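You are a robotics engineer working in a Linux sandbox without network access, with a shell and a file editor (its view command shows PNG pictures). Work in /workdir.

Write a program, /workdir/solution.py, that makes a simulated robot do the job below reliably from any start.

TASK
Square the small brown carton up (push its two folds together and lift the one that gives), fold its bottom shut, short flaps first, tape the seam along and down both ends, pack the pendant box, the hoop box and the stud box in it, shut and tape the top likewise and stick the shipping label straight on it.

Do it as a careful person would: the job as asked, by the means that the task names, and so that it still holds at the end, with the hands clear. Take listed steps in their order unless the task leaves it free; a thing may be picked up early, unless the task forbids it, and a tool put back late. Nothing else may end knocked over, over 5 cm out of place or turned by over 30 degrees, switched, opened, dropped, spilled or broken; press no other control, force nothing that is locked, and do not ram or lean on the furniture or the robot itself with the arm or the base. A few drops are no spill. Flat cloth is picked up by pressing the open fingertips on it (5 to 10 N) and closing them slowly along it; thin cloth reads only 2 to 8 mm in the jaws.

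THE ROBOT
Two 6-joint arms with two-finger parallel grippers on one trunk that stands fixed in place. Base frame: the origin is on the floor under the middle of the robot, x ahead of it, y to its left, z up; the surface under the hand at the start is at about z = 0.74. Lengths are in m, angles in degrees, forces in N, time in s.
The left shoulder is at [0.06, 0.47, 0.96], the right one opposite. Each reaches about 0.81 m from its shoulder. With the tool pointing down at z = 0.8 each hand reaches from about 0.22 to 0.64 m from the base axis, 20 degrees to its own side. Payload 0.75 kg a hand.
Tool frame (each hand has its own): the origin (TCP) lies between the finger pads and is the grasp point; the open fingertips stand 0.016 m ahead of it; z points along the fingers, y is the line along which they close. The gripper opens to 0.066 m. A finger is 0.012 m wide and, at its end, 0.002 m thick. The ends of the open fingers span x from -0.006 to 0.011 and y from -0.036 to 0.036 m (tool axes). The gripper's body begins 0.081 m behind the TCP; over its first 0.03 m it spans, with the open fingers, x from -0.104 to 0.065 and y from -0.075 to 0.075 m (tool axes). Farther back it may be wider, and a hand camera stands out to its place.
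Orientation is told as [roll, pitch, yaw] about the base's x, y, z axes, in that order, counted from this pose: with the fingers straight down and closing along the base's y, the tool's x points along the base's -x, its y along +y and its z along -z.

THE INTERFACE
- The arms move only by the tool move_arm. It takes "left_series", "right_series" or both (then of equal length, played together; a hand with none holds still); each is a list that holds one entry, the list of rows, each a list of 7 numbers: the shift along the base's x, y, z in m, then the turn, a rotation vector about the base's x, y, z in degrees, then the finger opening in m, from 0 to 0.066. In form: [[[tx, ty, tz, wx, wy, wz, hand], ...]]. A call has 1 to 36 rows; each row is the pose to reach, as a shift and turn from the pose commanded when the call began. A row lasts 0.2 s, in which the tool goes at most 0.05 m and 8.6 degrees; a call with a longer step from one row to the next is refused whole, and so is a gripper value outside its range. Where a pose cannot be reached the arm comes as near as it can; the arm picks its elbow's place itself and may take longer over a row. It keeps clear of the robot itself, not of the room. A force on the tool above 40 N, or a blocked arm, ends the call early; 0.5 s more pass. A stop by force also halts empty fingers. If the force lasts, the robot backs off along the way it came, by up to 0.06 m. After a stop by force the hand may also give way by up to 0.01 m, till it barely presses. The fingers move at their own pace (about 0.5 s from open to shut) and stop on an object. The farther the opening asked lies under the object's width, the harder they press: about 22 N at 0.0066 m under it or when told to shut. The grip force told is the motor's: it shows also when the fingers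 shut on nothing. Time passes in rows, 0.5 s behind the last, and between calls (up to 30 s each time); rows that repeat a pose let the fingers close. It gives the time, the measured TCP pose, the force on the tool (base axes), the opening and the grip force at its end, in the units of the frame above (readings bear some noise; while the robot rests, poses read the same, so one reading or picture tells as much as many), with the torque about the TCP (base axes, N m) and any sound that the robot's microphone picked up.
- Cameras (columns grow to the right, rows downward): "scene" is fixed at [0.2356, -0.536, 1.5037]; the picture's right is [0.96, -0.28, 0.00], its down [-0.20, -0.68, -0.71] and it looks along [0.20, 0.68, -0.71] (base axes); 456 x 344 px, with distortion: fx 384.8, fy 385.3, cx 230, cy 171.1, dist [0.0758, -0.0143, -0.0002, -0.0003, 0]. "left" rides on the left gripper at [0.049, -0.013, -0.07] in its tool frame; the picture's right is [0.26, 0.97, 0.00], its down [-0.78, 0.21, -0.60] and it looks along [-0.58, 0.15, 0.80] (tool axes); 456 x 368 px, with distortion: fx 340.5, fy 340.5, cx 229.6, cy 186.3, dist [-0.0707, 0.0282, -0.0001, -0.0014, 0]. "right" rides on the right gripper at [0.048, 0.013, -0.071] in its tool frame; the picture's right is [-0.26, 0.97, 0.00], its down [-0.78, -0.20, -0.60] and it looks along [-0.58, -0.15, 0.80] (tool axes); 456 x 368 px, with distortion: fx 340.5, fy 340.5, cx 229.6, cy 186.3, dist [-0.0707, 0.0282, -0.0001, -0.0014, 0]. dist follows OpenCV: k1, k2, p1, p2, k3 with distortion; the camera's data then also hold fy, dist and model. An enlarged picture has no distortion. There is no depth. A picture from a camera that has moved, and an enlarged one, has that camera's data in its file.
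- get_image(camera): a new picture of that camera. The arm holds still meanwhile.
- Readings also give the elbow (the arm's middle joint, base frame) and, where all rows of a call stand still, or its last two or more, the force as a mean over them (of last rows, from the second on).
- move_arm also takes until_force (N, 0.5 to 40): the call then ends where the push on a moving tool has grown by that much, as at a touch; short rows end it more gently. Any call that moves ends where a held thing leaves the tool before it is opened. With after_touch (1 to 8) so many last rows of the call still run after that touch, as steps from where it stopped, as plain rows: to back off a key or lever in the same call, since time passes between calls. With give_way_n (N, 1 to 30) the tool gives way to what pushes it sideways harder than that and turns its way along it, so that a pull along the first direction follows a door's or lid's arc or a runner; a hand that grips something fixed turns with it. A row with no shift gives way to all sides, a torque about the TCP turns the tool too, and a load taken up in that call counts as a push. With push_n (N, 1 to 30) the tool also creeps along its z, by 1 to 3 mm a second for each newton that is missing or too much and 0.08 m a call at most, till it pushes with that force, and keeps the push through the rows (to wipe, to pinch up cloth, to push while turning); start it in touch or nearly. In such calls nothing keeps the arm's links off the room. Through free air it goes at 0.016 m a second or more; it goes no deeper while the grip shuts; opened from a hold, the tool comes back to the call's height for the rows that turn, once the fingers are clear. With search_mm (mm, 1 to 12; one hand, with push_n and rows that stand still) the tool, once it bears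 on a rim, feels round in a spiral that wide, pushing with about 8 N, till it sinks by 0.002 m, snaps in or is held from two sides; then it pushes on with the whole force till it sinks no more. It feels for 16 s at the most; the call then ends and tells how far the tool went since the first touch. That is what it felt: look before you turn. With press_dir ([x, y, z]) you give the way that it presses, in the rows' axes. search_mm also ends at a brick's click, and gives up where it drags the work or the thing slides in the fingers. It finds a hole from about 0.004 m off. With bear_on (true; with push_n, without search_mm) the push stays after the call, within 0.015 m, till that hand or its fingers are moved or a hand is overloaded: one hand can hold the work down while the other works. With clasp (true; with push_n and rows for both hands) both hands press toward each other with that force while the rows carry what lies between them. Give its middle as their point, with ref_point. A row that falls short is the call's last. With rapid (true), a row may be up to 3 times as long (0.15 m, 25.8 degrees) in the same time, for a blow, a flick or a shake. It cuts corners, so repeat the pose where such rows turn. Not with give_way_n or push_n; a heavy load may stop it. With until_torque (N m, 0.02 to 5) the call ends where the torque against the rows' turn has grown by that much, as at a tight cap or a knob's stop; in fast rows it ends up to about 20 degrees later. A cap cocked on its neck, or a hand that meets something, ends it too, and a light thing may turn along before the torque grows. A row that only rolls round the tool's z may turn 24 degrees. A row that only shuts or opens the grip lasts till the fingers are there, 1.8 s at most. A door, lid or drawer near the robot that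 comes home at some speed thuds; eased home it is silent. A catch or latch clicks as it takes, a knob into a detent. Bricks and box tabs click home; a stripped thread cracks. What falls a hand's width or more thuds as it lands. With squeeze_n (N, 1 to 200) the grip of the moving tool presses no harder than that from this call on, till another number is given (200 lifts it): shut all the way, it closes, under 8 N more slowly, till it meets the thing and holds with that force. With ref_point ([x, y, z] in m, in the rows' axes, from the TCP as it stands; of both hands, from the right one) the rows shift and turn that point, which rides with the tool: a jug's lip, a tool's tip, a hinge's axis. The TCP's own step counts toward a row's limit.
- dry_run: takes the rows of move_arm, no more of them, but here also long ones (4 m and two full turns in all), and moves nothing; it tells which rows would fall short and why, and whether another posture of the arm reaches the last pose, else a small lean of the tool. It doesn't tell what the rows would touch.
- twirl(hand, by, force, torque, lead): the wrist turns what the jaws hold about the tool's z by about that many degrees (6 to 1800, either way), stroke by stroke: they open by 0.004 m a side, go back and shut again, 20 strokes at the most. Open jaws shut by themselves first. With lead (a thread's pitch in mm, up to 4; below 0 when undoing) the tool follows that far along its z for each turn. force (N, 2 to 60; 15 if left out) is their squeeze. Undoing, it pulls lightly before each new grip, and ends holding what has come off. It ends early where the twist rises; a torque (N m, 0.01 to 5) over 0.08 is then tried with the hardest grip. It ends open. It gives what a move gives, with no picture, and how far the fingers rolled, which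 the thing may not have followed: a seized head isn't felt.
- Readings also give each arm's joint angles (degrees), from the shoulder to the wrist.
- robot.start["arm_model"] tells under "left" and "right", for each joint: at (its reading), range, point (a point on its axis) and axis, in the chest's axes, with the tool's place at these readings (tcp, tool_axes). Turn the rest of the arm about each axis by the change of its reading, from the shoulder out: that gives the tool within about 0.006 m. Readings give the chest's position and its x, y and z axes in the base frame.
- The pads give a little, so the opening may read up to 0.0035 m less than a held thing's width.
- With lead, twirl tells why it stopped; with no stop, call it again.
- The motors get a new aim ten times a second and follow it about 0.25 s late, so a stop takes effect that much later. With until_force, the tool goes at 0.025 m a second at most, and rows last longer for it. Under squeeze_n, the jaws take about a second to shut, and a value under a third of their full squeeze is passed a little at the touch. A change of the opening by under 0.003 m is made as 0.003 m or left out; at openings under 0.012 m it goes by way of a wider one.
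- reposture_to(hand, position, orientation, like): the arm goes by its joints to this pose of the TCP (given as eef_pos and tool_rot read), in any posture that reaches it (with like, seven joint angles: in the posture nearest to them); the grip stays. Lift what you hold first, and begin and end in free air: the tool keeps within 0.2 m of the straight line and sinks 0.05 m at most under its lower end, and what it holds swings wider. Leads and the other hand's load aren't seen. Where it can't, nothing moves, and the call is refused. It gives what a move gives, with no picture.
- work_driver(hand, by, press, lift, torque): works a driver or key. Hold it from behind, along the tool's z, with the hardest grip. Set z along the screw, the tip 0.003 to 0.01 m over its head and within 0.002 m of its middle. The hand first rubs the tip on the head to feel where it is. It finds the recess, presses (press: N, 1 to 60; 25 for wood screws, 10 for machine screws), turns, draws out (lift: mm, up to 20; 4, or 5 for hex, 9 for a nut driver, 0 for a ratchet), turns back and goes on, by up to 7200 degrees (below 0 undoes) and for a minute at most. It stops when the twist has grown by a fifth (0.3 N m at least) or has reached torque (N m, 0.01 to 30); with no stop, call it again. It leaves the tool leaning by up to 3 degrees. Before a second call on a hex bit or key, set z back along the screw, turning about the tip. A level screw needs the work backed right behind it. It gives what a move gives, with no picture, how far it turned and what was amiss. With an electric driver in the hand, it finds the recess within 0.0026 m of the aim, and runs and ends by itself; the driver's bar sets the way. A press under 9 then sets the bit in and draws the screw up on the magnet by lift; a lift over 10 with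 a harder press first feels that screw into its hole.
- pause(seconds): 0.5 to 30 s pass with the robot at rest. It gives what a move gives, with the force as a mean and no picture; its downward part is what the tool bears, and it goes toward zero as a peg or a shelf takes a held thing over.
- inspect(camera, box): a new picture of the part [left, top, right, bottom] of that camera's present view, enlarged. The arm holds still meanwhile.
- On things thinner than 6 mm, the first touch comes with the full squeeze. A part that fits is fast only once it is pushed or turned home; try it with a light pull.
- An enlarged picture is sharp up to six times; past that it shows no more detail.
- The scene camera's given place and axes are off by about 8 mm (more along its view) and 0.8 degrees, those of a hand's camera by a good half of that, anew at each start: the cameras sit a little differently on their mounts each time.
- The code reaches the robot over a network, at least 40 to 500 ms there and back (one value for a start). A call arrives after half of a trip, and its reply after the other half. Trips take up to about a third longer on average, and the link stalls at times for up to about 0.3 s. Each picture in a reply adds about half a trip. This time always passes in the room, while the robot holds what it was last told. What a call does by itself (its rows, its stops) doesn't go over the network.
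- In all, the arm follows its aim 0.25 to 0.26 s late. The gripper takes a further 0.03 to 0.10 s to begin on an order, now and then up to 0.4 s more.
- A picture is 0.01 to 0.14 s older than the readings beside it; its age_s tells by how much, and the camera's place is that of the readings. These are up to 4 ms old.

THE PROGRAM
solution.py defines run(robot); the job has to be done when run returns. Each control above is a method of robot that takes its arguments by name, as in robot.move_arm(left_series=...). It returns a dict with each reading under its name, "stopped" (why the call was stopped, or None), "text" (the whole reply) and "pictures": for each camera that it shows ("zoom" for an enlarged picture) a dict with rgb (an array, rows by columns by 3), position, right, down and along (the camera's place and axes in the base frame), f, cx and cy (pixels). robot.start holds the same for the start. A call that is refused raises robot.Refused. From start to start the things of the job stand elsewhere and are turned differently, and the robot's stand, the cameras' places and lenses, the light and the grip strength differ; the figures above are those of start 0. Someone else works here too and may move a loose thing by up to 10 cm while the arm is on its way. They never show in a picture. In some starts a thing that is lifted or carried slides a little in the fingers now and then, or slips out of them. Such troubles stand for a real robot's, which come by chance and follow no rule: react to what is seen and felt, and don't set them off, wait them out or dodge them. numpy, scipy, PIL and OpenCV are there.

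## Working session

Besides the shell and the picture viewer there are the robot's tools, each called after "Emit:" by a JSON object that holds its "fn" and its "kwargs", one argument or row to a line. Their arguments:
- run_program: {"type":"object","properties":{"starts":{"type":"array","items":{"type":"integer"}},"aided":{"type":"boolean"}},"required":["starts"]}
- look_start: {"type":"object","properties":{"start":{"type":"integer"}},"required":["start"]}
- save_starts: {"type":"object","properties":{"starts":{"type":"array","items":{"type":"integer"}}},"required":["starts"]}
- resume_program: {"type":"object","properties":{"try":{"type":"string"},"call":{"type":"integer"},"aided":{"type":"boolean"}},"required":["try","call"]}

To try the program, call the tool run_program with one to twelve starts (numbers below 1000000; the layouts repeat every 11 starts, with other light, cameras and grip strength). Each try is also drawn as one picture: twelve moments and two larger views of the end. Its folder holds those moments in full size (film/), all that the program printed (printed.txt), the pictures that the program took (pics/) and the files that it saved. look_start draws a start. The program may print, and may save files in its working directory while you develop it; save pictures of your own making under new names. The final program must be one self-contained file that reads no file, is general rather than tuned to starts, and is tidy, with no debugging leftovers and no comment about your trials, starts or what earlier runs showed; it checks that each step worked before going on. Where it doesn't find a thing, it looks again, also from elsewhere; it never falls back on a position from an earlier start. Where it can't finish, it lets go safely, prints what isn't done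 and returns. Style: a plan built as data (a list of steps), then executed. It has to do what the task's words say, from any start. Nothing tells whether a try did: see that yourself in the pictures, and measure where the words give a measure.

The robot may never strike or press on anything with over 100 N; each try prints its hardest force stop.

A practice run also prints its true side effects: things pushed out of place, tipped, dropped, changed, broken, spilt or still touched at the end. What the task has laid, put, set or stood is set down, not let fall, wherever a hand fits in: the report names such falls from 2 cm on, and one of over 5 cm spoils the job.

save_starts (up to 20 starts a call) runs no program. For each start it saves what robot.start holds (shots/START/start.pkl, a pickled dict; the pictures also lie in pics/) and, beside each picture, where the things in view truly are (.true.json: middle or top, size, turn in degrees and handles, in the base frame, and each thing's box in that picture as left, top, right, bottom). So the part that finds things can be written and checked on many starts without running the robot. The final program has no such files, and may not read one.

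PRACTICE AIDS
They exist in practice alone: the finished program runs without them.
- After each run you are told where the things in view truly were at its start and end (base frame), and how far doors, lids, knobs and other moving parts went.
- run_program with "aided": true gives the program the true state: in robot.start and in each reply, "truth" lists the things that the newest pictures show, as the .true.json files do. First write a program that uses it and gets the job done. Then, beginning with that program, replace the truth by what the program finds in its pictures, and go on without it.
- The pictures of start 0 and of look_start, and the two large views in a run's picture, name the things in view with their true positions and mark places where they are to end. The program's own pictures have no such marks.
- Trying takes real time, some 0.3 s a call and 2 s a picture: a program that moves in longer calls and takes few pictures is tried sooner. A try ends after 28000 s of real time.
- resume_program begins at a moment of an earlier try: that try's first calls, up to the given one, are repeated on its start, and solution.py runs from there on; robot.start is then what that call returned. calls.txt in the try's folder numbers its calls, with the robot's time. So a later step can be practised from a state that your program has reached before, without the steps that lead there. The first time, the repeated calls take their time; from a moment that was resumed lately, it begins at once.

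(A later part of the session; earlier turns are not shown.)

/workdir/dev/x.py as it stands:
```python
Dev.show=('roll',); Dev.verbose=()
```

View /workdir/pics/m.png

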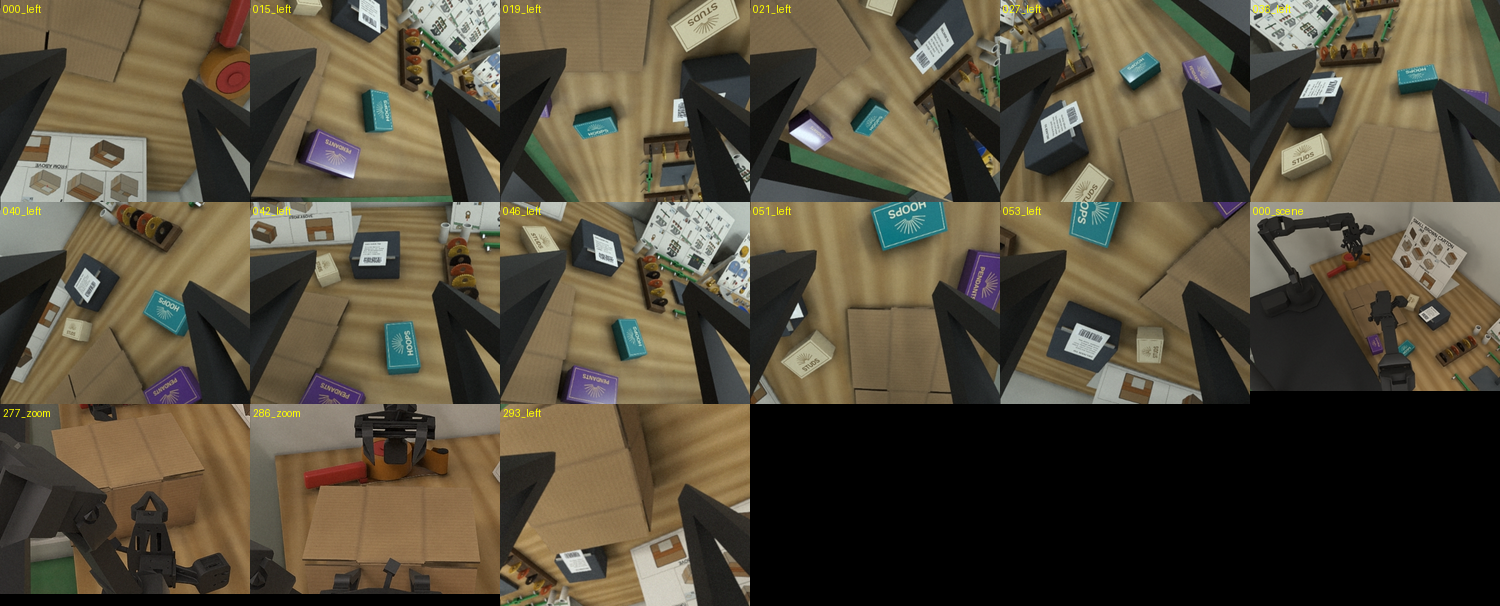

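```bash
cd /workdir && ls && wc -l src/*.py dev/*.py && cat solution.py && cat dev/aid.py
```

```text
dev
pics
runs
shots
solution.py
src
start0
   436 src/a_motion.py
   213 src/b_sight.py
   151 src/c_fit.py
   232 src/d_things.py
   150 src/e_job.py
    65 src/f_boxes.py
    87 src/g_erect.py
   110 src/g_move.py
   101 src/h_close.py
   195 src/i_tape.py
    54 src/j_pack.py
   124 src/k_label.py
    26 src/y_plan.py
   215 dev/aid.py
     5 dev/cal.py
    28 dev/data.py
    68 dev/fake.py
    13 dev/fakes.py
    27 dev/finds.py
     8 dev/k1.py
    12 dev/lay.py
     9 dev/look.py
    14 dev/mont.py
    10 dev/off.py
    16 dev/rect.py
     9 dev/refit.py
    11 dev/stiff.py
    17 dev/t5.py
     1 dev/x.py
    32 dev/x049.py
    16 dev/x055.py
    22 dev/x057.py
    19 dev/x065.py
    17 dev/x068.py
  2513 total
import sys; sys.path.insert(0,'/workdir/dev')
exec(open('/workdir/dev/aid.py').read())
exec(open('/workdir/dev/x.py').read())
"""practice aids: truth, marks, logs"""
import pickle, sys, glob, os, time, traceback
import numpy as np
np.set_printoptions(precision=3,suppress=True,linewidth=190)
for f in sorted(glob.glob('/workdir/src/[a-y]_*.py')): exec(compile(open(f).read(),f,'exec'))
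class Dev: n=0; truth={}; gauge=(0,np.zeros(3)); data=[]; job=None; use_truth=(); finds=0; keep=True; verbose=(); show=()
def to_kin(t):
    t=dict(t); M=spin(Dev.gauge[0])
    for k in ('centre','top','pivot','handles'):
        if k in t: t[k]=np.array(t[k])@M.T+Dev.gauge[1]
    if 'axis' in t: t['axis']=M@t['axis']
    if 'yaw' in t: t['yaw']+=Dev.gauge[0]
    return t
def T_(name): return to_kin(Dev.truth[name])
_call=Bot.call
def call(s,name,**a):
    r=_call(s,name,**a); Dev.n+=1
    for t in r.get('truth') or []: Dev.truth[t['name'].replace('small brown ','')]=dict(t,n=Dev.n)
    for l in r['text'].split('\n'):
        if l and 'left_eef_pos' in r and not l.startswith(('left_','right_','time_s','chest','left joints allow','right joints allow','stopped: None','stops so far','taken')): print('   #',Dev.n,l[:130])
    return r
Bot.call=call
Hand.__repr__=lambda s:f"{s.side[0]} {s.pos} lag {np.round(s.lag*1000).astype(int)} F {np.round(s.force).astype(int)} w {s.width:.4f}"
def carton_from(truth):
    E={k[7:]:v for k,v in truth.items() if k.startswith('carton ') and 'pivot' in v}
    phi=[(180-v['now'] if k=='back wall' else v['now']) for k,v in E.items() if 'wall' in k]
    phi=phi[0] if phi else 90.
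    c,s=cos(phi),sin(phi); a=np.array([0.1,0,0]); b=0.075*np.array([c,0,s]); v=np.array([0,1.,0]); n=np.array([s,0,-c])
    M={'right wall':(a-b,-v),'back wall':(a+b,-v),'left wall':(b-a,-v)}
    for nm,sg in (('bottom',-1),('top',1)):
        M[f'front {nm} flap']=(-b+sg*0.0457*v-[0,0,0.0015],sg*a/0.1); M[f'back {nm} flap']=(b+sg*0.0457*v+[0,0,0.002],-sg*a/0.1)
        M[f'left {nm} flap']=(-a+sg*0.0418*v-0.002*n,-sg*b/0.075); M[f'right {nm} flap']=(a+sg*0.0418*v+0.002*n,sg*b/0.075)
    P=np.array([M[k][0] for k in E]); Q=np.array([E[k]['pivot'] for k in E])
    R=Rotation.align_vectors(np.vstack([Q-Q.mean(0),[0.03*np.array(E[k]['axis']) for k in E]]),np.vstack([P-P.mean(0),[0.03*M[k][1] for k in E]]))[0].as_matrix()
    return Q.mean(0)-R@P.mean(0),R,phi,{k:v['now'] for k,v in E.items() if 'flap' in k}
def true_carton():
    n=max(v['n'] for k,v in Dev.truth.items() if k.startswith('carton') and 'pivot' in v)
    return carton_from({k:to_kin(v) for k,v in Dev.truth.items() if v['n']>=n-2})
def true_values(th):
    if isinstance(th,Box): t=T_(th.name); return np.r_[t['centre'][:2],th.values[2]+wrap(t['yaw']-th.values[2],180)]
    if isinstance(th,Label): t=T_('shipping label'); return np.r_[t['centre'][:2],th.values[2]+wrap(t['yaw']+90-th.values[2],180)]
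    if isinstance(th,Gun): t=T_('red tape gun'); return np.r_[(t['centre']+spin(t['yaw'])@[.0335,.01,0])[:2],t['yaw']]
    o,R,phi,fl=true_carton()
    if isinstance(th,Blank): return np.r_[(o-R@(0.075*np.array([cos(phi),0,sin(phi)])))[:2],heading(R[:,0]),phi]
    end='top' if R[2,1]>0 else 'bottom'; su=np.sign(R[:,0]@th.axes[:,0]); sn=np.sign(R[:,2]@np.cross(UP,su*R[:,0]))
    names=['left','right'][::int(su)]+['front','back'][::int(sn)]
    return np.r_[o[:2],heading(su*R[:,0]),phi if su*sn>0 else 180-phi,[fl.get(f'{k} {end} flap',np.nan) for k in names]]
def C(tag='',look=True):
    """prints the true state of the carton"""
    if 'FAKE' in globals(): return
    if look: Dev.job.bot.call('get_image',camera='scene')
    try: o,R,phi,fl=true_carton()
    except Exception: return print('  ',tag,'no truth')
    tip=np.degrees(np.arccos(abs(R[2]).max())); print(f" {tag} c",o,f'yaw {heading(R[:,0]):.0f}'+f' tip {tip:.0f}'*int(tip>1.5)+f' phi {phi:.0f}',' '.join(f"{k[0]}{k.split()[1][0].replace('b','B')}:{v:.0f}" for k,v in sorted(fl.items()) if abs(v)>2.5))
def Z(point,radius):
    if 'FAKE' not in globals(): Dev.job.eyes.zoom(np.array(point),radius)
def flat(v): return {k:(x.side if k=='hand' and x else x) for k,x in v.__dict__.items() if k not in('tones','slopes','hues')}
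def watch(cls):
    inner=cls.update
    def update(th,views,*a,**k):
        before=dict(th.__dict__); t=time.process_time(); ok=inner(th,views,*a,**k)
        try: tv=true_values(th)
        except Exception: tv=None
        Dev.finds+=1
        if Dev.keep and len(views)<10: pickle.dump(dict(cls=type(th).__name__,before=before,views=[flat(v) for v in views],true=tv,found=th.values),open(f'find_{Dev.finds:03d}.pkl','wb'))
        if len(views)<10:
            e='' if tv is None else np.round(np.nan_to_num(np.r_[(th.values-tv)[:2]*1000,wrap((th.values-tv)[2:])])).astype(int).tolist()
            print(f"  f{Dev.finds} {th.name[:6]} {''.join(v.hand.side[0] if v.hand else 's' for v in views)} q{th.quality:.2f}{'' if ok else ' NOT FOUND'}",th.values[:2],np.round(th.values[2:]).astype(int).tolist(),'err',e,f'{time.process_time()-t:.0f}s')
        if type(th).__name__ in Dev.use_truth and tv is not None: th.values=np.where(np.isnan(tv),th.values,tv); return True
        return ok
    cls.update=update
if 'FAKE' not in globals():
    watch(Thing); Label.update=(lambda u:lambda th,*a,**k:(u(th,*a,**k),len(a[0])<10 and print('   refined',(th.values-true_values(th))*[1000,1000,1]))[0])(Label.update); _rf=Carton.read_fold
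    def rf(th,v,k,*a):
        _rf(th,v,k,*a)
        try: print(f'  fold {k}: {th.folds[k]:.0f} true {true_values(th)[4+k]:.0f}')
        except Exception: print(f'  fold {k}: {th.folds[k]:.0f}')
    Carton.read_fold=rf
_play=Bot.play
def play_(s,tracks,*a,**o):
    ok=_play(s,tracks,*a,**o)
    for h in tracks:
        qs=h.postures(*h.command)
        if ok and qs and 'push_n' not in o: Dev.data.append((h.side,min(qs,key=lambda q:abs(q-h.q_read).max()),h.q_read,h.force,h.reading('ft_torque'),h.way,len(h.load)))
    st=[f for f in traceback.extract_stack() if '/src/' in f.filename]; names={f.name for f in st}
    if names&set(Dev.verbose) and not names&{"touch","feel","settle","travel"} and 'FAKE' not in globals():
        f=[f for f in st if '/a_' not in f.filename][-1]; C(f'{Dev.n} {f.name[:6]}:{f.lineno} '+' '.join(map(repr,tracks))+' |')
    return ok
Bot.play=play_
_hop=Bot.hop; _mj=Bot.move_joints
def mj(s,h,goal):
    n=Dev.n; t=time.process_time(); q=h.q; _mj(s,h,goal)
    if time.process_time()-t>0.3 and 'plan' in Dev.show: print('   plan',[f.name for f in traceback.extract_stack() if '/src/' in f.filename][:2],h.side,q.round(),goal.round(),Dev.n-n,'hops %.1fs'%(time.process_time()-t))
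Bot.move_joints=mj
def after(cls,name):
    inner=getattr(cls,name)
    def f(s,h,*a,**k):
        n=Dev.n; r=inner(s,h,*a,**k)
        if {f.name for f in traceback.extract_stack()}&set(Dev.verbose): C(f'{Dev.n} {name}({Dev.n-n}) {h} |')
        return r
    setattr(cls,name,f)
after(Bot,'touch'); after(Job,'feel'); after(Bot,'settle')
_pl=View.place
def pl(v,e):
    if not any(v is w for w in Dev.views): Dev.views=Dev.views[-3:]+[v]
    return _pl(v,e)
View.place=pl; Dev.views=[]
def draw(views,solids,name):
    out=[]
    for v in views:
        im=cv2.resize(v.rgb,None,fx=1.5,fy=1.5,interpolation=cv2.INTER_CUBIC)
        for p in v.project(Edges(solids,v.eye,0.003).points(corners_of(solids))): cv2.circle(im,tuple(((p+.5)*1.5-.5).clip(-999,9999).round().astype(int)),1,(0,255,255),-1)
        out.append(cv2.copyMakeBorder(im,0,560-im.shape[0],0,0,0))
    cv2.imwrite(f'{name}_{Dev.n}.png',np.hstack(out)[...,::-1]); pickle.dump([flat(v) for v in views],open(f'{name}_{Dev.n}.pkl','wb'))
def G_(tag=''):
    """prints where the roller truly is"""
    if 'FAKE' in globals(): return
    J=Dev.job; hub,A=J.held_gun(); t=T_('red tape gun'); c=t['centre']; h=t['handles'][0]
    def res(x):
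        R=turn(x)@A
        return np.r_[(c+R@[-0.0934,-0.017,0]-h)/0.0005,(np.degrees(np.arccos(R[2,2]))-t['tilt'])/0.4,wrap(heading(R[:,0])-t['yaw'])*np.hypot(R[0,0],R[1,0])/0.5,x/4]
    x=least_squares(res,np.zeros(3),loss='soft_l1').x; G=turn(x)@A; r=c+G@(ROLLER+[.0335,.01,0]); K=J.carton
    print('  ',tag,'roller',np.round(1000*(r-K.centre-0.006*UP)@K.axes).astype(int),'err',np.round(1000*(hub+A@ROLLER-r)@K.axes).astype(int),(-x@K.axes).round().astype(int),'th %.0f'%atan(G[:,0]@K.axes[:,0],-G[2,0]),'axis u,z',np.degrees(G[:,2]@K.axes)[[0,2]].round().astype(int))
if hasattr(Job,'sight_gun'):
    _sg=Job.sight_gun
    def sg(s,v,sp):
        if 'FAKE' in globals(): return
        _sg(s,v,sp); draw([v],placed(GUN,*s.held_gun()),'gun'); G_('sight grip %s tau %.0f'%(s.gun_grip[0],atan(s.gun_grip[1][0,2],-s.gun_grip[1][2,2])))
    _tg=Job.take_gun
    def tg(s):
        _tg(s)
        if 'FAKE' not in globals(): s.eyes.look(s.left); G_('taken, grip %.0f'%s.left.reading('grip_force'))
    Job.take_gun=tg; Job.sight_gun=sg; _roll=Job.roll
    def roll(s,*a):
        _roll(s,*a)
        if 'roll' in Dev.show and 'FAKE' not in globals(): Z(s.on_carton(a[-1][0]*.8,0,0.05),0.2); G_(f'{Dev.n} {np.round(a[-1],3)} F {s.left.force.round()}')
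    Job.roll=roll
KEYS=('command','way','sag','w','p','R','q','offset','load')
def freeze(x):
    if isinstance(x,(Thing,Block)): return ('obj',type(x).__name__,dict(x.__dict__))
    if isinstance(x,Hand): return ('hand',x.side)
    if isinstance(x,dict): return {k:freeze(v) for k,v in x.items()}
    if isinstance(x,tuple): return tuple(map(freeze,x))
    return x
def thaw(x,job):
    if isinstance(x,tuple) and x and isinstance(x[0],str) and x[0]=='obj': o=object.__new__(globals()[x[1]]); o.__dict__.update(x[2]); return o
    if isinstance(x,tuple) and x and isinstance(x[0],str) and x[0]=='hand': return getattr(job,x[1])
    if isinstance(x,dict): return {k:thaw(v,job) for k,v in x.items()}
    if isinstance(x,tuple): return tuple(thaw(v,job) for v in x)
    return x
def key(last): return '%.2f_%.4f_%.4f'%(last['time_s'],last['left_eef_pos'][0],last['right_eef_pos'][1])
def mark(job,k):
    pickle.dump(Dev.data,open('data.pkl','wb')); B=job.bot; B.call('pause',seconds=0.5); print(f'== {k} {PLAN[k][1:]} done: call {Dev.n} t {B.last["time_s"]:.0f}')
    pickle.dump(dict(k=k,dev={a:getattr(Dev,a) for a in('n','truth','gauge','finds')},errors=job.eyes.errors,blocks=freeze(B.blocks),job=freeze({a:v for a,v in job.__dict__.items() if a not in('bot','eyes','hands','left','right')}),**{h.side:{a:getattr(h,a) for a in KEYS} for h in B.hands}),open(f'mark_{k:02d}_{key(B.last)}.pkl','wb'))
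def restore(job,f):
    d=pickle.load(open(f,'rb')); d['dev']['n']+=Dev.n
    for a,v in d['dev'].items(): setattr(Dev,a,v)
    job.__dict__.update(thaw(d['job'],job)); job.bot.blocks=thaw(d['blocks'],job); job.eyes.errors=d['errors']; job.eyes.whole.place(d['errors'])
    for h in job.hands:
        h.__dict__.update(d[h.side])
        if not len(h.load): h.load=NOTHING
    for b in job.bot.blocks.values(): b.centre=np.atleast_2d(b.centre)[:,:2]; b.axes=b.axes[:2,:2]
    for n,b in job.boxes.items(): b.hue=BOX_HUES[n]
    return d['k']+1
def set_gauge(job):
    th=[*job.boxes.values(),job.label,job.gun,job.blank]; P=np.array([true_values(t) for t in th[:5]]); Q=np.array([t.values[:2] for t in th[:5]]); P=P[:,:2]
    a,b=P-P.mean(0),Q-Q.mean(0); ang=atan((a[:,0]*b[:,1]-a[:,1]*b[:,0]).sum(),(a*b).sum()); Dev.gauge=ang,np.r_[Q.mean(0)-spin(ang)[:2,:2]@P.mean(0),0]
    print('gauge %.1f'%ang,Dev.gauge[1],*[f'| {t.name[:4]} q{t.quality:.2f} {1000*norm((t.values-true_values(t))[:2]):.0f}mm {wrap((t.values-true_values(t))[2]):.0f}d' for t in th])
def run(robot):
    if 'FAKE' in globals(): return run_(robot)
    out=sys.stdout; sys.stdout=open('log.txt','w',buffering=1)
    try: run_(robot)
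    finally: sys.stdout=out; print(*[l[:200] for l in open('log.txt').read().split('\n') if l.startswith(('STOP','RETRY','END'))],sep='\n')
def run_(robot):
    job=Dev.job=Job(robot); first=0
    if robot.start['time_s']>0 and 'FAKE' not in globals():
        me=np.array([float(x) for x in key(robot.start).split('_')]); F=sorted(glob.glob('/workdir/runs/*/mark_[0-9]*.pkl'))[::-1]
        D=[abs((np.array([float(x) for x in f[:-4].split('_')[-3:]])-me)*[1,300,300]).sum() for f in F]
        print('resumed',F[int(np.argmin(D))][14:36],'%.2f'%min(D)); first=restore(job,F[int(np.argmin(D))]); first=FIRST or first
    for k in range(first,min(len(PLAN),UNTIL+1)):
        try: getattr(job,PLAN[k][1])(*PLAN[k][2:])
        except Exception as e:
            print('STOP',PLAN[k][1:],repr(e),*[f'{os.path.basename(f.filename)}:{f.lineno}' for f in traceback.extract_tb(e.__traceback__)[1:]]); C(); return
        if k==0:
            if Dev.truth: set_gauge(job)
            print('edge %.3f'%job.edge,'tip',job.label.tip[:2],'leaflet %.2f display %.2f'%(job.bot.blocks['leaflet'].centre[0,0]-.25,job.bot.blocks['display'].centre[0,0]-.2))
        mark(job,k)
        if PLAN[k][1] in('pack','stick_label') and 'FAKE' not in globals(): C(); (B_ if PLAN[k][1]=='pack' else L_)()
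UNTIL=99; FIRST=None
def why(bot,hand,poses,ignore=(),margin=0.008):
    dense=densify([(poses[0][0],poses[0][1],0)],[poses],0.03,8)[0]; qs=hand.postures(*poses[0][:2])
    if not qs: print('   why: no ik at first pose',poses[0][0])
    for q in qs:
        path=np.array(hand.follow(q,dense)); m,r=hand.balls(path)
        c={n:(round(1000*d.min()),*map(int,np.unravel_index(d.argmin(),d.shape))) for n,b in bot.blocks.items() if n not in ignore for d in [b.distance(m)-r] if d.min()<margin}
        print('   why:',hand.side,len(path),'of',len(dense),'q',path.min(0).round(),path.max(0).round(),c)
_tr=Bot.travel
def tr(s,h,poses,*a):
    if s.posture_for(h,poses,*a) is None: why(s,h,poses,*a)
    return _tr(s,h,poses,*a)
Bot.travel=tr
_ap=Bench.approach
def ap(s,thing,route,options,ignore=(),**k):
    if s.choose(route,options,(thing.name,*ignore)) is None:
        for o in options[:4]: why(s.bot,o[0],route(*o),(thing.name,*ignore))
    return _ap(s,thing,route,options,ignore,**k)
Bench.approach=ap
def B_(tag=''):
    """prints the boxes in the carton's axes"""
    if 'FAKE' in globals(): return
    J=Dev.job; K=J.carton
    print('  ',tag,*[f"| {n[:4]} {np.round(1000*((t['centre']-at_height(K.centre,TABLE))@K.axes)).astype(int)} y{wrap(t['yaw']-K.values[2]-90,180):.0f} t{t['tilt']} a{Dev.n-t['n']}" for n in J.boxes for t in [T_(n)] if norm((t['centre']-K.centre)[:2])<.2])
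def L_(tag=''):
    if 'FAKE' in globals(): return
    K=Dev.job.carton; t=T_('shipping label'); print('  ',tag,'label',np.round(1000*(t['centre']-K.centre-.006*UP)@K.axes).astype(int),'yaw %.1f'%wrap(t['yaw']+90-K.values[2],180),t['tilt'],t.get('foot_top_z'),'a',Dev.n-t['n'])
```

```bash
cd /workdir && cat src/a_motion.py
```

```text
import copy
import functools
import itertools
import re

import cv2
import numpy as np
from scipy.optimize import least_squares
from scipy.sparse import coo_matrix
from scipy.sparse.csgraph import connected_components
from scipy.spatial.transform import Rotation

# ---------------------------------------------------------------- geometry

TABLE = 0.74
X, Y, UP = np.eye(3)
DOWN = np.diag([-1.0, 1.0, -1.0])   # the tool's axes with the fingers straight down
OPEN = 0.066                        # widest opening of the fingers
TIP = 0.016                         # the fingertips stand this far ahead of the TCP


class Failed(Exception):
    """A step did not work out."""


def turn(vector):
    return Rotation.from_rotvec(np.radians(vector)).as_matrix()


def turn_of(matrix):
    return np.degrees(Rotation.from_matrix(matrix).as_rotvec())


def spin(angle):
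    c, s = cos(angle), sin(angle)
    return np.array([[c, -s, 0], [s, c, 0], [0, 0, 1]])


def pitch(angle):
    c, s = cos(angle), sin(angle)
    return np.array([[c, 0, s], [0, 1, 0], [-s, 0, c]])


def cos(angle):
    return np.cos(np.radians(angle))


def sin(angle):
    return np.sin(np.radians(angle))


def atan(y, x):
    return np.degrees(np.arctan2(y, x))


def wrap(angle, period=360):
    return (angle + period / 2) % period - period / 2


def norm(vector):
    return np.linalg.norm(vector, axis=-1)


def unit(vector):
    return np.asarray(vector, float) / norm(vector)[..., None]


def heading(vector):
    return atan(vector[1], vector[0])


def toward(angle):
    return np.array([cos(angle), sin(angle), 0])


def at_height(point, z):
    return np.array([point[0], point[1], z])


def arc(angle, along, radius):
    """The point at that angle above a level direction."""
    return radius * (cos(angle) * along + sin(angle) * UP)


def frame(z, x):
    z = unit(z)
    x = unit(x - z * (x @ z))
    return np.column_stack([x, np.cross(z, x), z])


def tilt(course, lean, roll=0):
    """The tool leaning from straight down to point along a course; roll 0 has the camera below."""
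    return spin(course) @ pitch(-lean) @ DOWN @ spin(roll)


def by_tip(tip, axes, opening=None):
    """The pose that puts the fingertips at a place."""
    return tip - TIP * axes[:, 2], axes, opening


# ---------------------------------------------------------------- arms

JOINTS = [0, 1, 3, 4, 5, 6]                         # the readings that belong to real joints
UPPER_ARM, FOREARM, WRIST = (0.0596, 0.3), 0.3, 0.1997
LAG = np.array([.25, .68, .55, .22, .18, .35])      # degrees that friction holds each joint back
STIFFNESS = np.array([55, 300, 265, 48, 48, 10])  # N m for each radian
# Balls that fill the hand, in the tool's axes: x, y, z and radius. The first six move with the fingers.
GRIPPER = np.array([(0, 0, .008, .008), (0, 0, .008, .008), (.004, -.002, -.022, .012), (.004, .002, -.022, .012),
                    (.008, -.007, -.052, .015), (.008, .007, -.052, .015), (0, -.057, -.095, .02), (0, .057, -.095, .02),
                    (0, 0, -.1, .035), (.046, 0, -.082, .022), (-.095, 0, -.118, .026), (-.055, 0, -.135, .022),
                    (0, 0, -.15, .036), (0, 0, -.2, .04)])
NOTHING = np.zeros((0, 4))


class Hand:
    """One arm. p, R, w and q are what is wanted of it, pos and rot where it truly is."""

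    def __init__(self, bot, side):
        self.bot, self.side = bot, side
        self.sign = 1 if side == 'left' else -1
        model = bot.last['arm_model'][side]
        self.shoulder = np.add(model['point'][1], bot.last['chest position'])
        self.limits = np.array(model['range'])[JOINTS] + [2, -2]
        self.offset = np.zeros(6)       # true joint angles less their readings
        self.sag = np.zeros(6)          # readings less the command, at rest
        self.way = np.zeros(6)          # the sense in which each joint last turned
        self.load = NOTHING             # balls that fill what the hand holds
        self.w = float(np.clip(self.width, 0, OPEN))
        self.halt()

    def reading(self, name):
        return np.array(self.bot.last[f'{self.side}_{name}'])

    @property
    def width(self):
        return self.reading('gripper_width')

    @property
    def force(self):
        return self.reading('ft_force')

    @property
    def q_read(self):
        return self.reading('joint angles')[JOINTS]

    @property
    def pose_read(self):
        return self.reading('eef_pos'), Rotation.from_euler('xyz', self.reading('tool_rot'), True).as_matrix() @ DOWN

    @property
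    def pos(self):
        return self.pose_read[0] + self.fk(self.q_read + self.offset)[0] - self.fk(self.q_read)[0]

    @property
    def rot(self):
        return self.fk(self.q_read + self.offset)[1]

    @property
    def lag(self):
        return self.pos - self.p

    def chain(self, q):
        base = spin(-self.sign * q[0])
        elbow = self.shoulder + base @ pitch(q[1]) @ [UPPER_ARM[0], 0, UPPER_ARM[1]]
        fore = base @ pitch(q[1] + q[2])
        return elbow, elbow + FOREARM * fore[:, 2], fore @ spin(-self.sign * q[3]) @ pitch(q[4]) @ spin(-self.sign * q[5])

    def fk(self, q):
        _, wrist, axes = self.chain(q)
        return wrist + WRIST * axes[:, 2], axes

    def postures(self, p, axes):
        """The joint angles that reach a pose."""
        d = p - WRIST * axes[:, 2] - self.shoulder
        upper, kink = np.hypot(*UPPER_ARM), atan(*UPPER_ARM)
        c = (d @ d - upper ** 2 - FOREARM ** 2) / (2 * upper * FOREARM)
        if not -0.88 < c < 0.995:
            return []
        bend = np.degrees(np.arccos(c))
        lift = atan(np.hypot(d[0], d[1]), d[2]) - atan(FOREARM * sin(bend), upper + FOREARM * c) - kink
        m = (spin(heading(d)) @ pitch(lift + bend + kink)).T @ axes
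        a, b, g = atan(m[1, 2], m[0, 2]), atan(np.hypot(m[0, 2], m[1, 2]), m[2, 2]), atan(m[2, 1], -m[2, 0])
        both = [np.array([-self.sign * heading(d), lift, bend + kink,
                          wrap(k - self.sign * a), s * b, wrap(k - self.sign * g)]) for k, s in ((0, 1), (180, -1))]
        return [q for q in both if np.all((q > self.limits[:, 0]) & (q < self.limits[:, 1]))]

    def follow(self, q, poses):
        """The joint angles along a path, as far as the arm gets without a change of posture."""
        path = []
        for pose in poses:
            near = [s for s in self.postures(pose[0], pose[1]) if abs(s - q).max() < 50]
            if not near:
                break
            q = near[0]
            path.append(q)
        return path

    def pressing(self, pose, force, point):
        """The pose to aim at, so that the soft arm stands at a pose and pushes with a force at a point."""
        q = min(self.postures(*pose[:2]), key=lambda q: abs(q - self.q).max(), default=None)
        if q is None:
            return pose
        lever = (point - pose[0]) @ pose[1]
        moved = np.array([p + axes @ lever for p, axes in map(self.fk, q + np.degrees(np.eye(6) / 1000))])
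        return (*self.fk(q + np.degrees(1000 * (moved - point) @ force / STIFFNESS)), *pose[2:])

    def balls(self, q):
        """Balls that fill the forearm, the hand and its load: their middles for each row of joint angles, and radii."""
        q = np.atleast_2d(q) * [-self.sign, 1, 1, -self.sign, 1, -self.sign]
        upper, fore = (Rotation.from_euler('ZY', np.c_[q[:, 0], bend], True) for bend in (q[:, 1], q[:, 1] + q[:, 2]))
        elbow = self.shoulder + upper.apply([UPPER_ARM[0], 0, UPPER_ARM[1]])
        arm = elbow[:, None] + fore.apply(UP)[:, None] * np.linspace(0, FOREARM, 7)[:, None]
        held = np.vstack([GRIPPER, self.load]) + [0, 0, WRIST, 0]
        held[:6, 1] += np.tile([-0.5, 0.5], 3) * self.width
        axes = (fore * Rotation.from_euler('ZYZ', q[:, 3:], True)).as_matrix()
        hand = arm[:, -1:] + held[:, :3] @ axes.transpose(0, 2, 1)
        return np.concatenate([hand, arm[:, :-1]], 1), np.r_[held[:, 3], [0.035] * 6]

    def halt(self):
        """Takes the place where the arm stands for its command."""
        self.command, self.way = self.pose_read, np.zeros(6)
        self.p, self.R, self.q = self.pos, self.rot, self.q_read + self.offset

    def aim(self, q, way):
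        return q - self.offset + LAG * way - self.sag

    def trim(self):
        """At rest in free air, what is left between the wanted and the reached angles is sag."""
        if abs(self.q[4]) > 8:
            self.sag = np.clip(self.sag + self.q_read + self.offset - self.q, -4, 4)


def densify(start, poses, step, swing):
    """Fills in rows between poses for one or both hands; None keeps the value before."""
    now, rows = list(start), []
    for k in range(max(map(len, poses))):
        goals = [[a if b is None else b for a, b in itertools.zip_longest(c, track[min(k, len(track) - 1)])]
                 for c, track in zip(now, poses)]
        turns = [turn_of(g[1] @ c[1].T) for c, g in zip(now, goals)]
        n = max(max(norm(g[0] - c[0]) / step, norm(t) / swing) for c, g, t in zip(now, goals, turns))
        n = max(1, int(np.ceil(n - 1e-6)))
        for f in np.arange(1, n + 1) / n:
            rows.append([(c[0] + (g[0] - c[0]) * f, turn(t * f) @ c[1], c[2] + (g[2] - c[2]) * f)
                         for c, g, t in zip(now, goals, turns)])
        now = goals
    return list(zip(*rows))


class Block:
    """One or more upright boxes that the arms keep clear of."""

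    def __init__(self, centre, size, top, yaw=0):
        self.centre, self.half, self.top, self.axes = np.atleast_2d(centre)[:, :2], np.array(size) / 2, top, spin(yaw)[:2, :2]

    def distance(self, points):
        beside = abs((points[..., None, :2] - self.centre) @ self.axes) - self.half
        return np.maximum(beside.max(-1), points[..., 2:] - self.top).min(-1)


class Bot:
    """Moves the two arms in true coordinates."""

    def __init__(self, robot):
        self.robot, self.last, self.heard = robot, robot.start, ''
        self.left, self.right = self.hands = Hand(self, 'left'), Hand(self, 'right')
        self.blocks = {'table': Block((1, 0), (1.7, 3), TABLE), 'stand': Block((0, 0), (0.356, 1.3), 0.833)}

    def call(self, name, **arguments):
        reply = getattr(self.robot, name)(**arguments)
        if 'left_eef_pos' in reply:
            self.last = reply
        self.heard += ' '.join(re.findall(r'heard: (.*)', reply['text']))
        return reply

    def play(self, tracks, step=0.035, swing=6.5, free=False, **options):
        """Takes one or both hands through poses (place, axes, opening). Tells whether they got through."""
        hands = list(tracks)
        dense = densify([(h.p, h.R, h.w) for h in hands], [tracks[h] for h in hands], step, swing)
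        rows = {h: self.rows(h, poses) for h, poses in zip(hands, dense)}
        for first in range(0, len(dense[0]), 36):
            part = {h: rows[h][first:first + 36] for h in hands}
            series = {f'{h.side}_series': [[[*map(float, p - h.command[0]), *map(float, turn_of(R @ h.command[1].T)),
                                             float(np.clip(pose[2], 0, OPEN))] for (p, R), pose, *_ in part[h]]]
                      for h in hands}
            reply = self.call('move_arm', **series, **options)
            for h in hands:
                h.command, (h.p, h.R, h.w), h.q, h.way = part[h][-1]
            if reply['stopped'] or any('out of reach' in key for key in reply):
                row = re.search(r'row (\d+)', reply['stopped'] or '')
                for h in hands:
                    h.w = part[h][min(int(row[1]), len(part[h])) - 1 if row else -1][1][2]
                    h.halt()
                return False
        if free:
            for h in hands:
                h.trim()
        return True

    @staticmethod
    def rows(hand, poses):
        path = hand.follow(hand.q, poses)
        if len(path) < len(poses):
            raise Failed(f'the {hand.side} hand cannot reach {np.round(poses[len(path)][0], 3)}')
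        rows, last, way, (p, axes) = [], hand.q, hand.way, hand.command
        for pose, q in zip(poses, path):
            way, last = np.clip(way + (q - last) / 0.06, -1, 1), q
            goal = hand.fk(hand.aim(q, way))
            shift, swing = goal[0] - p, turn_of(goal[1] @ axes.T)
            p = p + shift * min(1, 0.049 / (norm(shift) + 1e-9))
            axes = turn(swing * min(1, 8.4 / (norm(swing) + 1e-9))) @ axes
            rows.append(((p, axes), pose, q, way))
        return rows

    def go(self, hand, *poses, **options):
        return self.play({hand: poses}, **options)

    def fly(self, hand, *poses, **options):
        return self.play({hand: poses}, free=True, **options)

    def shift(self, hand, vector, **options):
        return self.go(hand, (hand.p + vector,), **options)

    def grip(self, hand, opening, **options):
        return self.go(hand, (None, None, opening), **options)

    def settle(self, goals, most=0.02):
        """Aims beyond the goals till the hands are truly there."""
        for _ in range(3):
            if max(norm(h.pos - goal) for h, goal in goals.items()) > 0.0015:
                self.play({h: [(goal + np.clip(h.p - h.pos, -most, most),)] for h, goal in goals.items()})

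    def track(self, hand, poses, most=0.015, **options):
        """Goes from pose to pose, making up at each for what the hand fell short at the one before."""
        lead = np.zeros(3)
        for p, *rest in poses:
            self.go(hand, (p + lead, *rest), **options)
            lead = np.clip(lead - 0.8 * (hand.pos - p), -most, most)

    def clearance(self, hand, q, ignore=()):
        """For each row of joint angles, the distance from the things round the arm."""
        middles, radii = hand.balls(q)
        return np.min([block.distance(middles) - radii for name, block in self.blocks.items() if name not in ignore], (0, 2))

    def apart(self, hand, q):
        """For each row of joint angles, the distance from the other arm."""
        other = self.hands[hand is self.left]
        (middles, radii), (others, their_radii) = hand.balls(q), other.balls(other.q)
        return (norm(middles[:, :, None] - others) - radii[:, None] - their_radii).min((1, 2))

    def posture_for(self, hand, poses, ignore=(), margin=0.008):
        """Joint angles at the first pose from which the arm can go through all poses, or None."""
        dense = densify([(poses[0][0], poses[0][1], 0)], [poses], 0.03, 8)[0]
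        best = None, -np.inf
        for q in hand.postures(*poses[0][:2]):
            path = np.array(hand.follow(q, dense))
            if len(path) == len(dense) and self.clearance(hand, path, ignore).min() > margin:
                room = (np.minimum(path - hand.limits[:, 0], hand.limits[:, 1] - path) * [2, 2, 2, 1, 1, 1]).min()
                score = min(room, 20) + min(abs(path[:, 4]).min(), 15) - abs(q - hand.q).sum() / 40
                if room > 5 and path[:, 2].min() > 30 and score > best[1]:
                    best = q, score
        return best[0]

    def travel(self, hand, poses, ignore=(), margin=0.008):
        """Brings the hand through free air to the first of the poses, in a posture that suits them all."""
        goal = self.posture_for(hand, poses, ignore, margin)
        if goal is None:
            raise Failed(f'the {hand.side} hand has no posture for {np.round(poses[0][0], 3)}')
        if len(poses[0]) > 2 and poses[0][2] is not None and abs(poses[0][2] - hand.w) > 0.002:
            self.grip(hand, poses[0][2])
        self.move_joints(hand, goal)

    def move_joints(self, hand, goal):
        """Goes by the joints, and by way of other postures where the direct way is not free.
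        A hand with a load keeps pointing downward."""
        def room(q):
            middles = hand.balls(q)[0]
            hanging = middles[:, 13, 2] - middles[:, 12, 2] + 0.015 if len(hand.load) else 1
            return np.minimum(np.minimum(self.clearance(hand, q), self.apart(hand, q) - 0.01), hanging)

        def score(corners):
            path = np.vstack([np.linspace(a, b, int(abs(b - a).max() / 4) + 2) for a, b in zip(corners, corners[1:])])
            near_ends = [left + abs(path - end).max(1) / 1500 for left, end in zip(at_ends, corners[[0, -1]])]
            short = (room(path) - np.min(near_ends, 0).clip(max=0.03)).min()
            return min(short, 0) - abs(np.diff(corners, axis=0) * [1, 1, 1, 0.4, 0.6, 0.3]).sum() / 40000, short

        def search(count):
            line = corners = np.linspace(hand.q, goal, count + 2)
            result = score(line)
            for number in range(900):
                trial = (line if number < 150 else corners).copy()
                trial[1:-1] += chance.normal(0, 1, (count, 6)) * [20, 20, 20, 30, 25, 30] * chance.choice([0.15, 0.4, 1.2])
                trial[1:-1] = np.clip(trial[1:-1], np.r_[-60, -60, 30, hand.limits[3:, 0] + 6], np.r_[110, 60, 150, hand.limits[3:, 1] - 6])
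                result, corners = max((result, corners), (score(trial), trial), key=lambda pair: pair[0])
                if number > 300 and result[1] >= 0:
                    break
            return result, corners

        at_ends, chance = room([hand.q, goal]) - 0.004, np.random.default_rng(0)
        best = np.array([hand.q, goal])
        result = score(best)
        for attempt in range(14):
            if result[1] >= -0.001 * attempt:
                break
            result, best = max((result, best), search(2 + attempt % 2), key=lambda pair: pair[0])
        if result[1] < -0.018:
            raise Failed(f'the {hand.side} arm finds no free way')
        for a, b in zip(best, best[1:]):
            for q in np.linspace(a, b, int(abs(b - a).max() / 70) + 2)[1:]:
                self.hop(hand, q)
        hand.trim()

    def hop(self, hand, q):
        way = np.clip(hand.way + (q - hand.q) / 0.06, -1, 1)
        aim = np.clip(hand.aim(q, way), *hand.limits.T)
        p, axes = hand.fk(aim)
        try:
            self.call('reposture_to', hand=hand.side, position=p.tolist(), like=np.insert(aim, 2, 0).tolist(),
                      orientation=Rotation.from_matrix(axes @ DOWN).as_euler('xyz', True).tolist())
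        except self.robot.Refused as refusal:
            if abs(q - hand.q).max() < 12:
                raise Failed(f'the {hand.side} arm cannot move on: {refusal}')
            self.hop(hand, (hand.q + q) / 2)
            return self.hop(hand, q)
        hand.command, hand.q, hand.way = (p, axes), q, way
        hand.p, hand.R = hand.fk(q)

    def touch(self, hand, direction, distance):
        """Steps along a direction till something stands in the way."""
        push = -hand.force @ direction
        for _ in range(int(distance / 0.003)):
            before = hand.pos
            self.shift(hand, 0.003 * direction)
            push, earlier = -hand.force @ direction, push
            if (hand.pos - before) @ direction < 0.0006 and push > earlier + 3:
                return True
        return False
```

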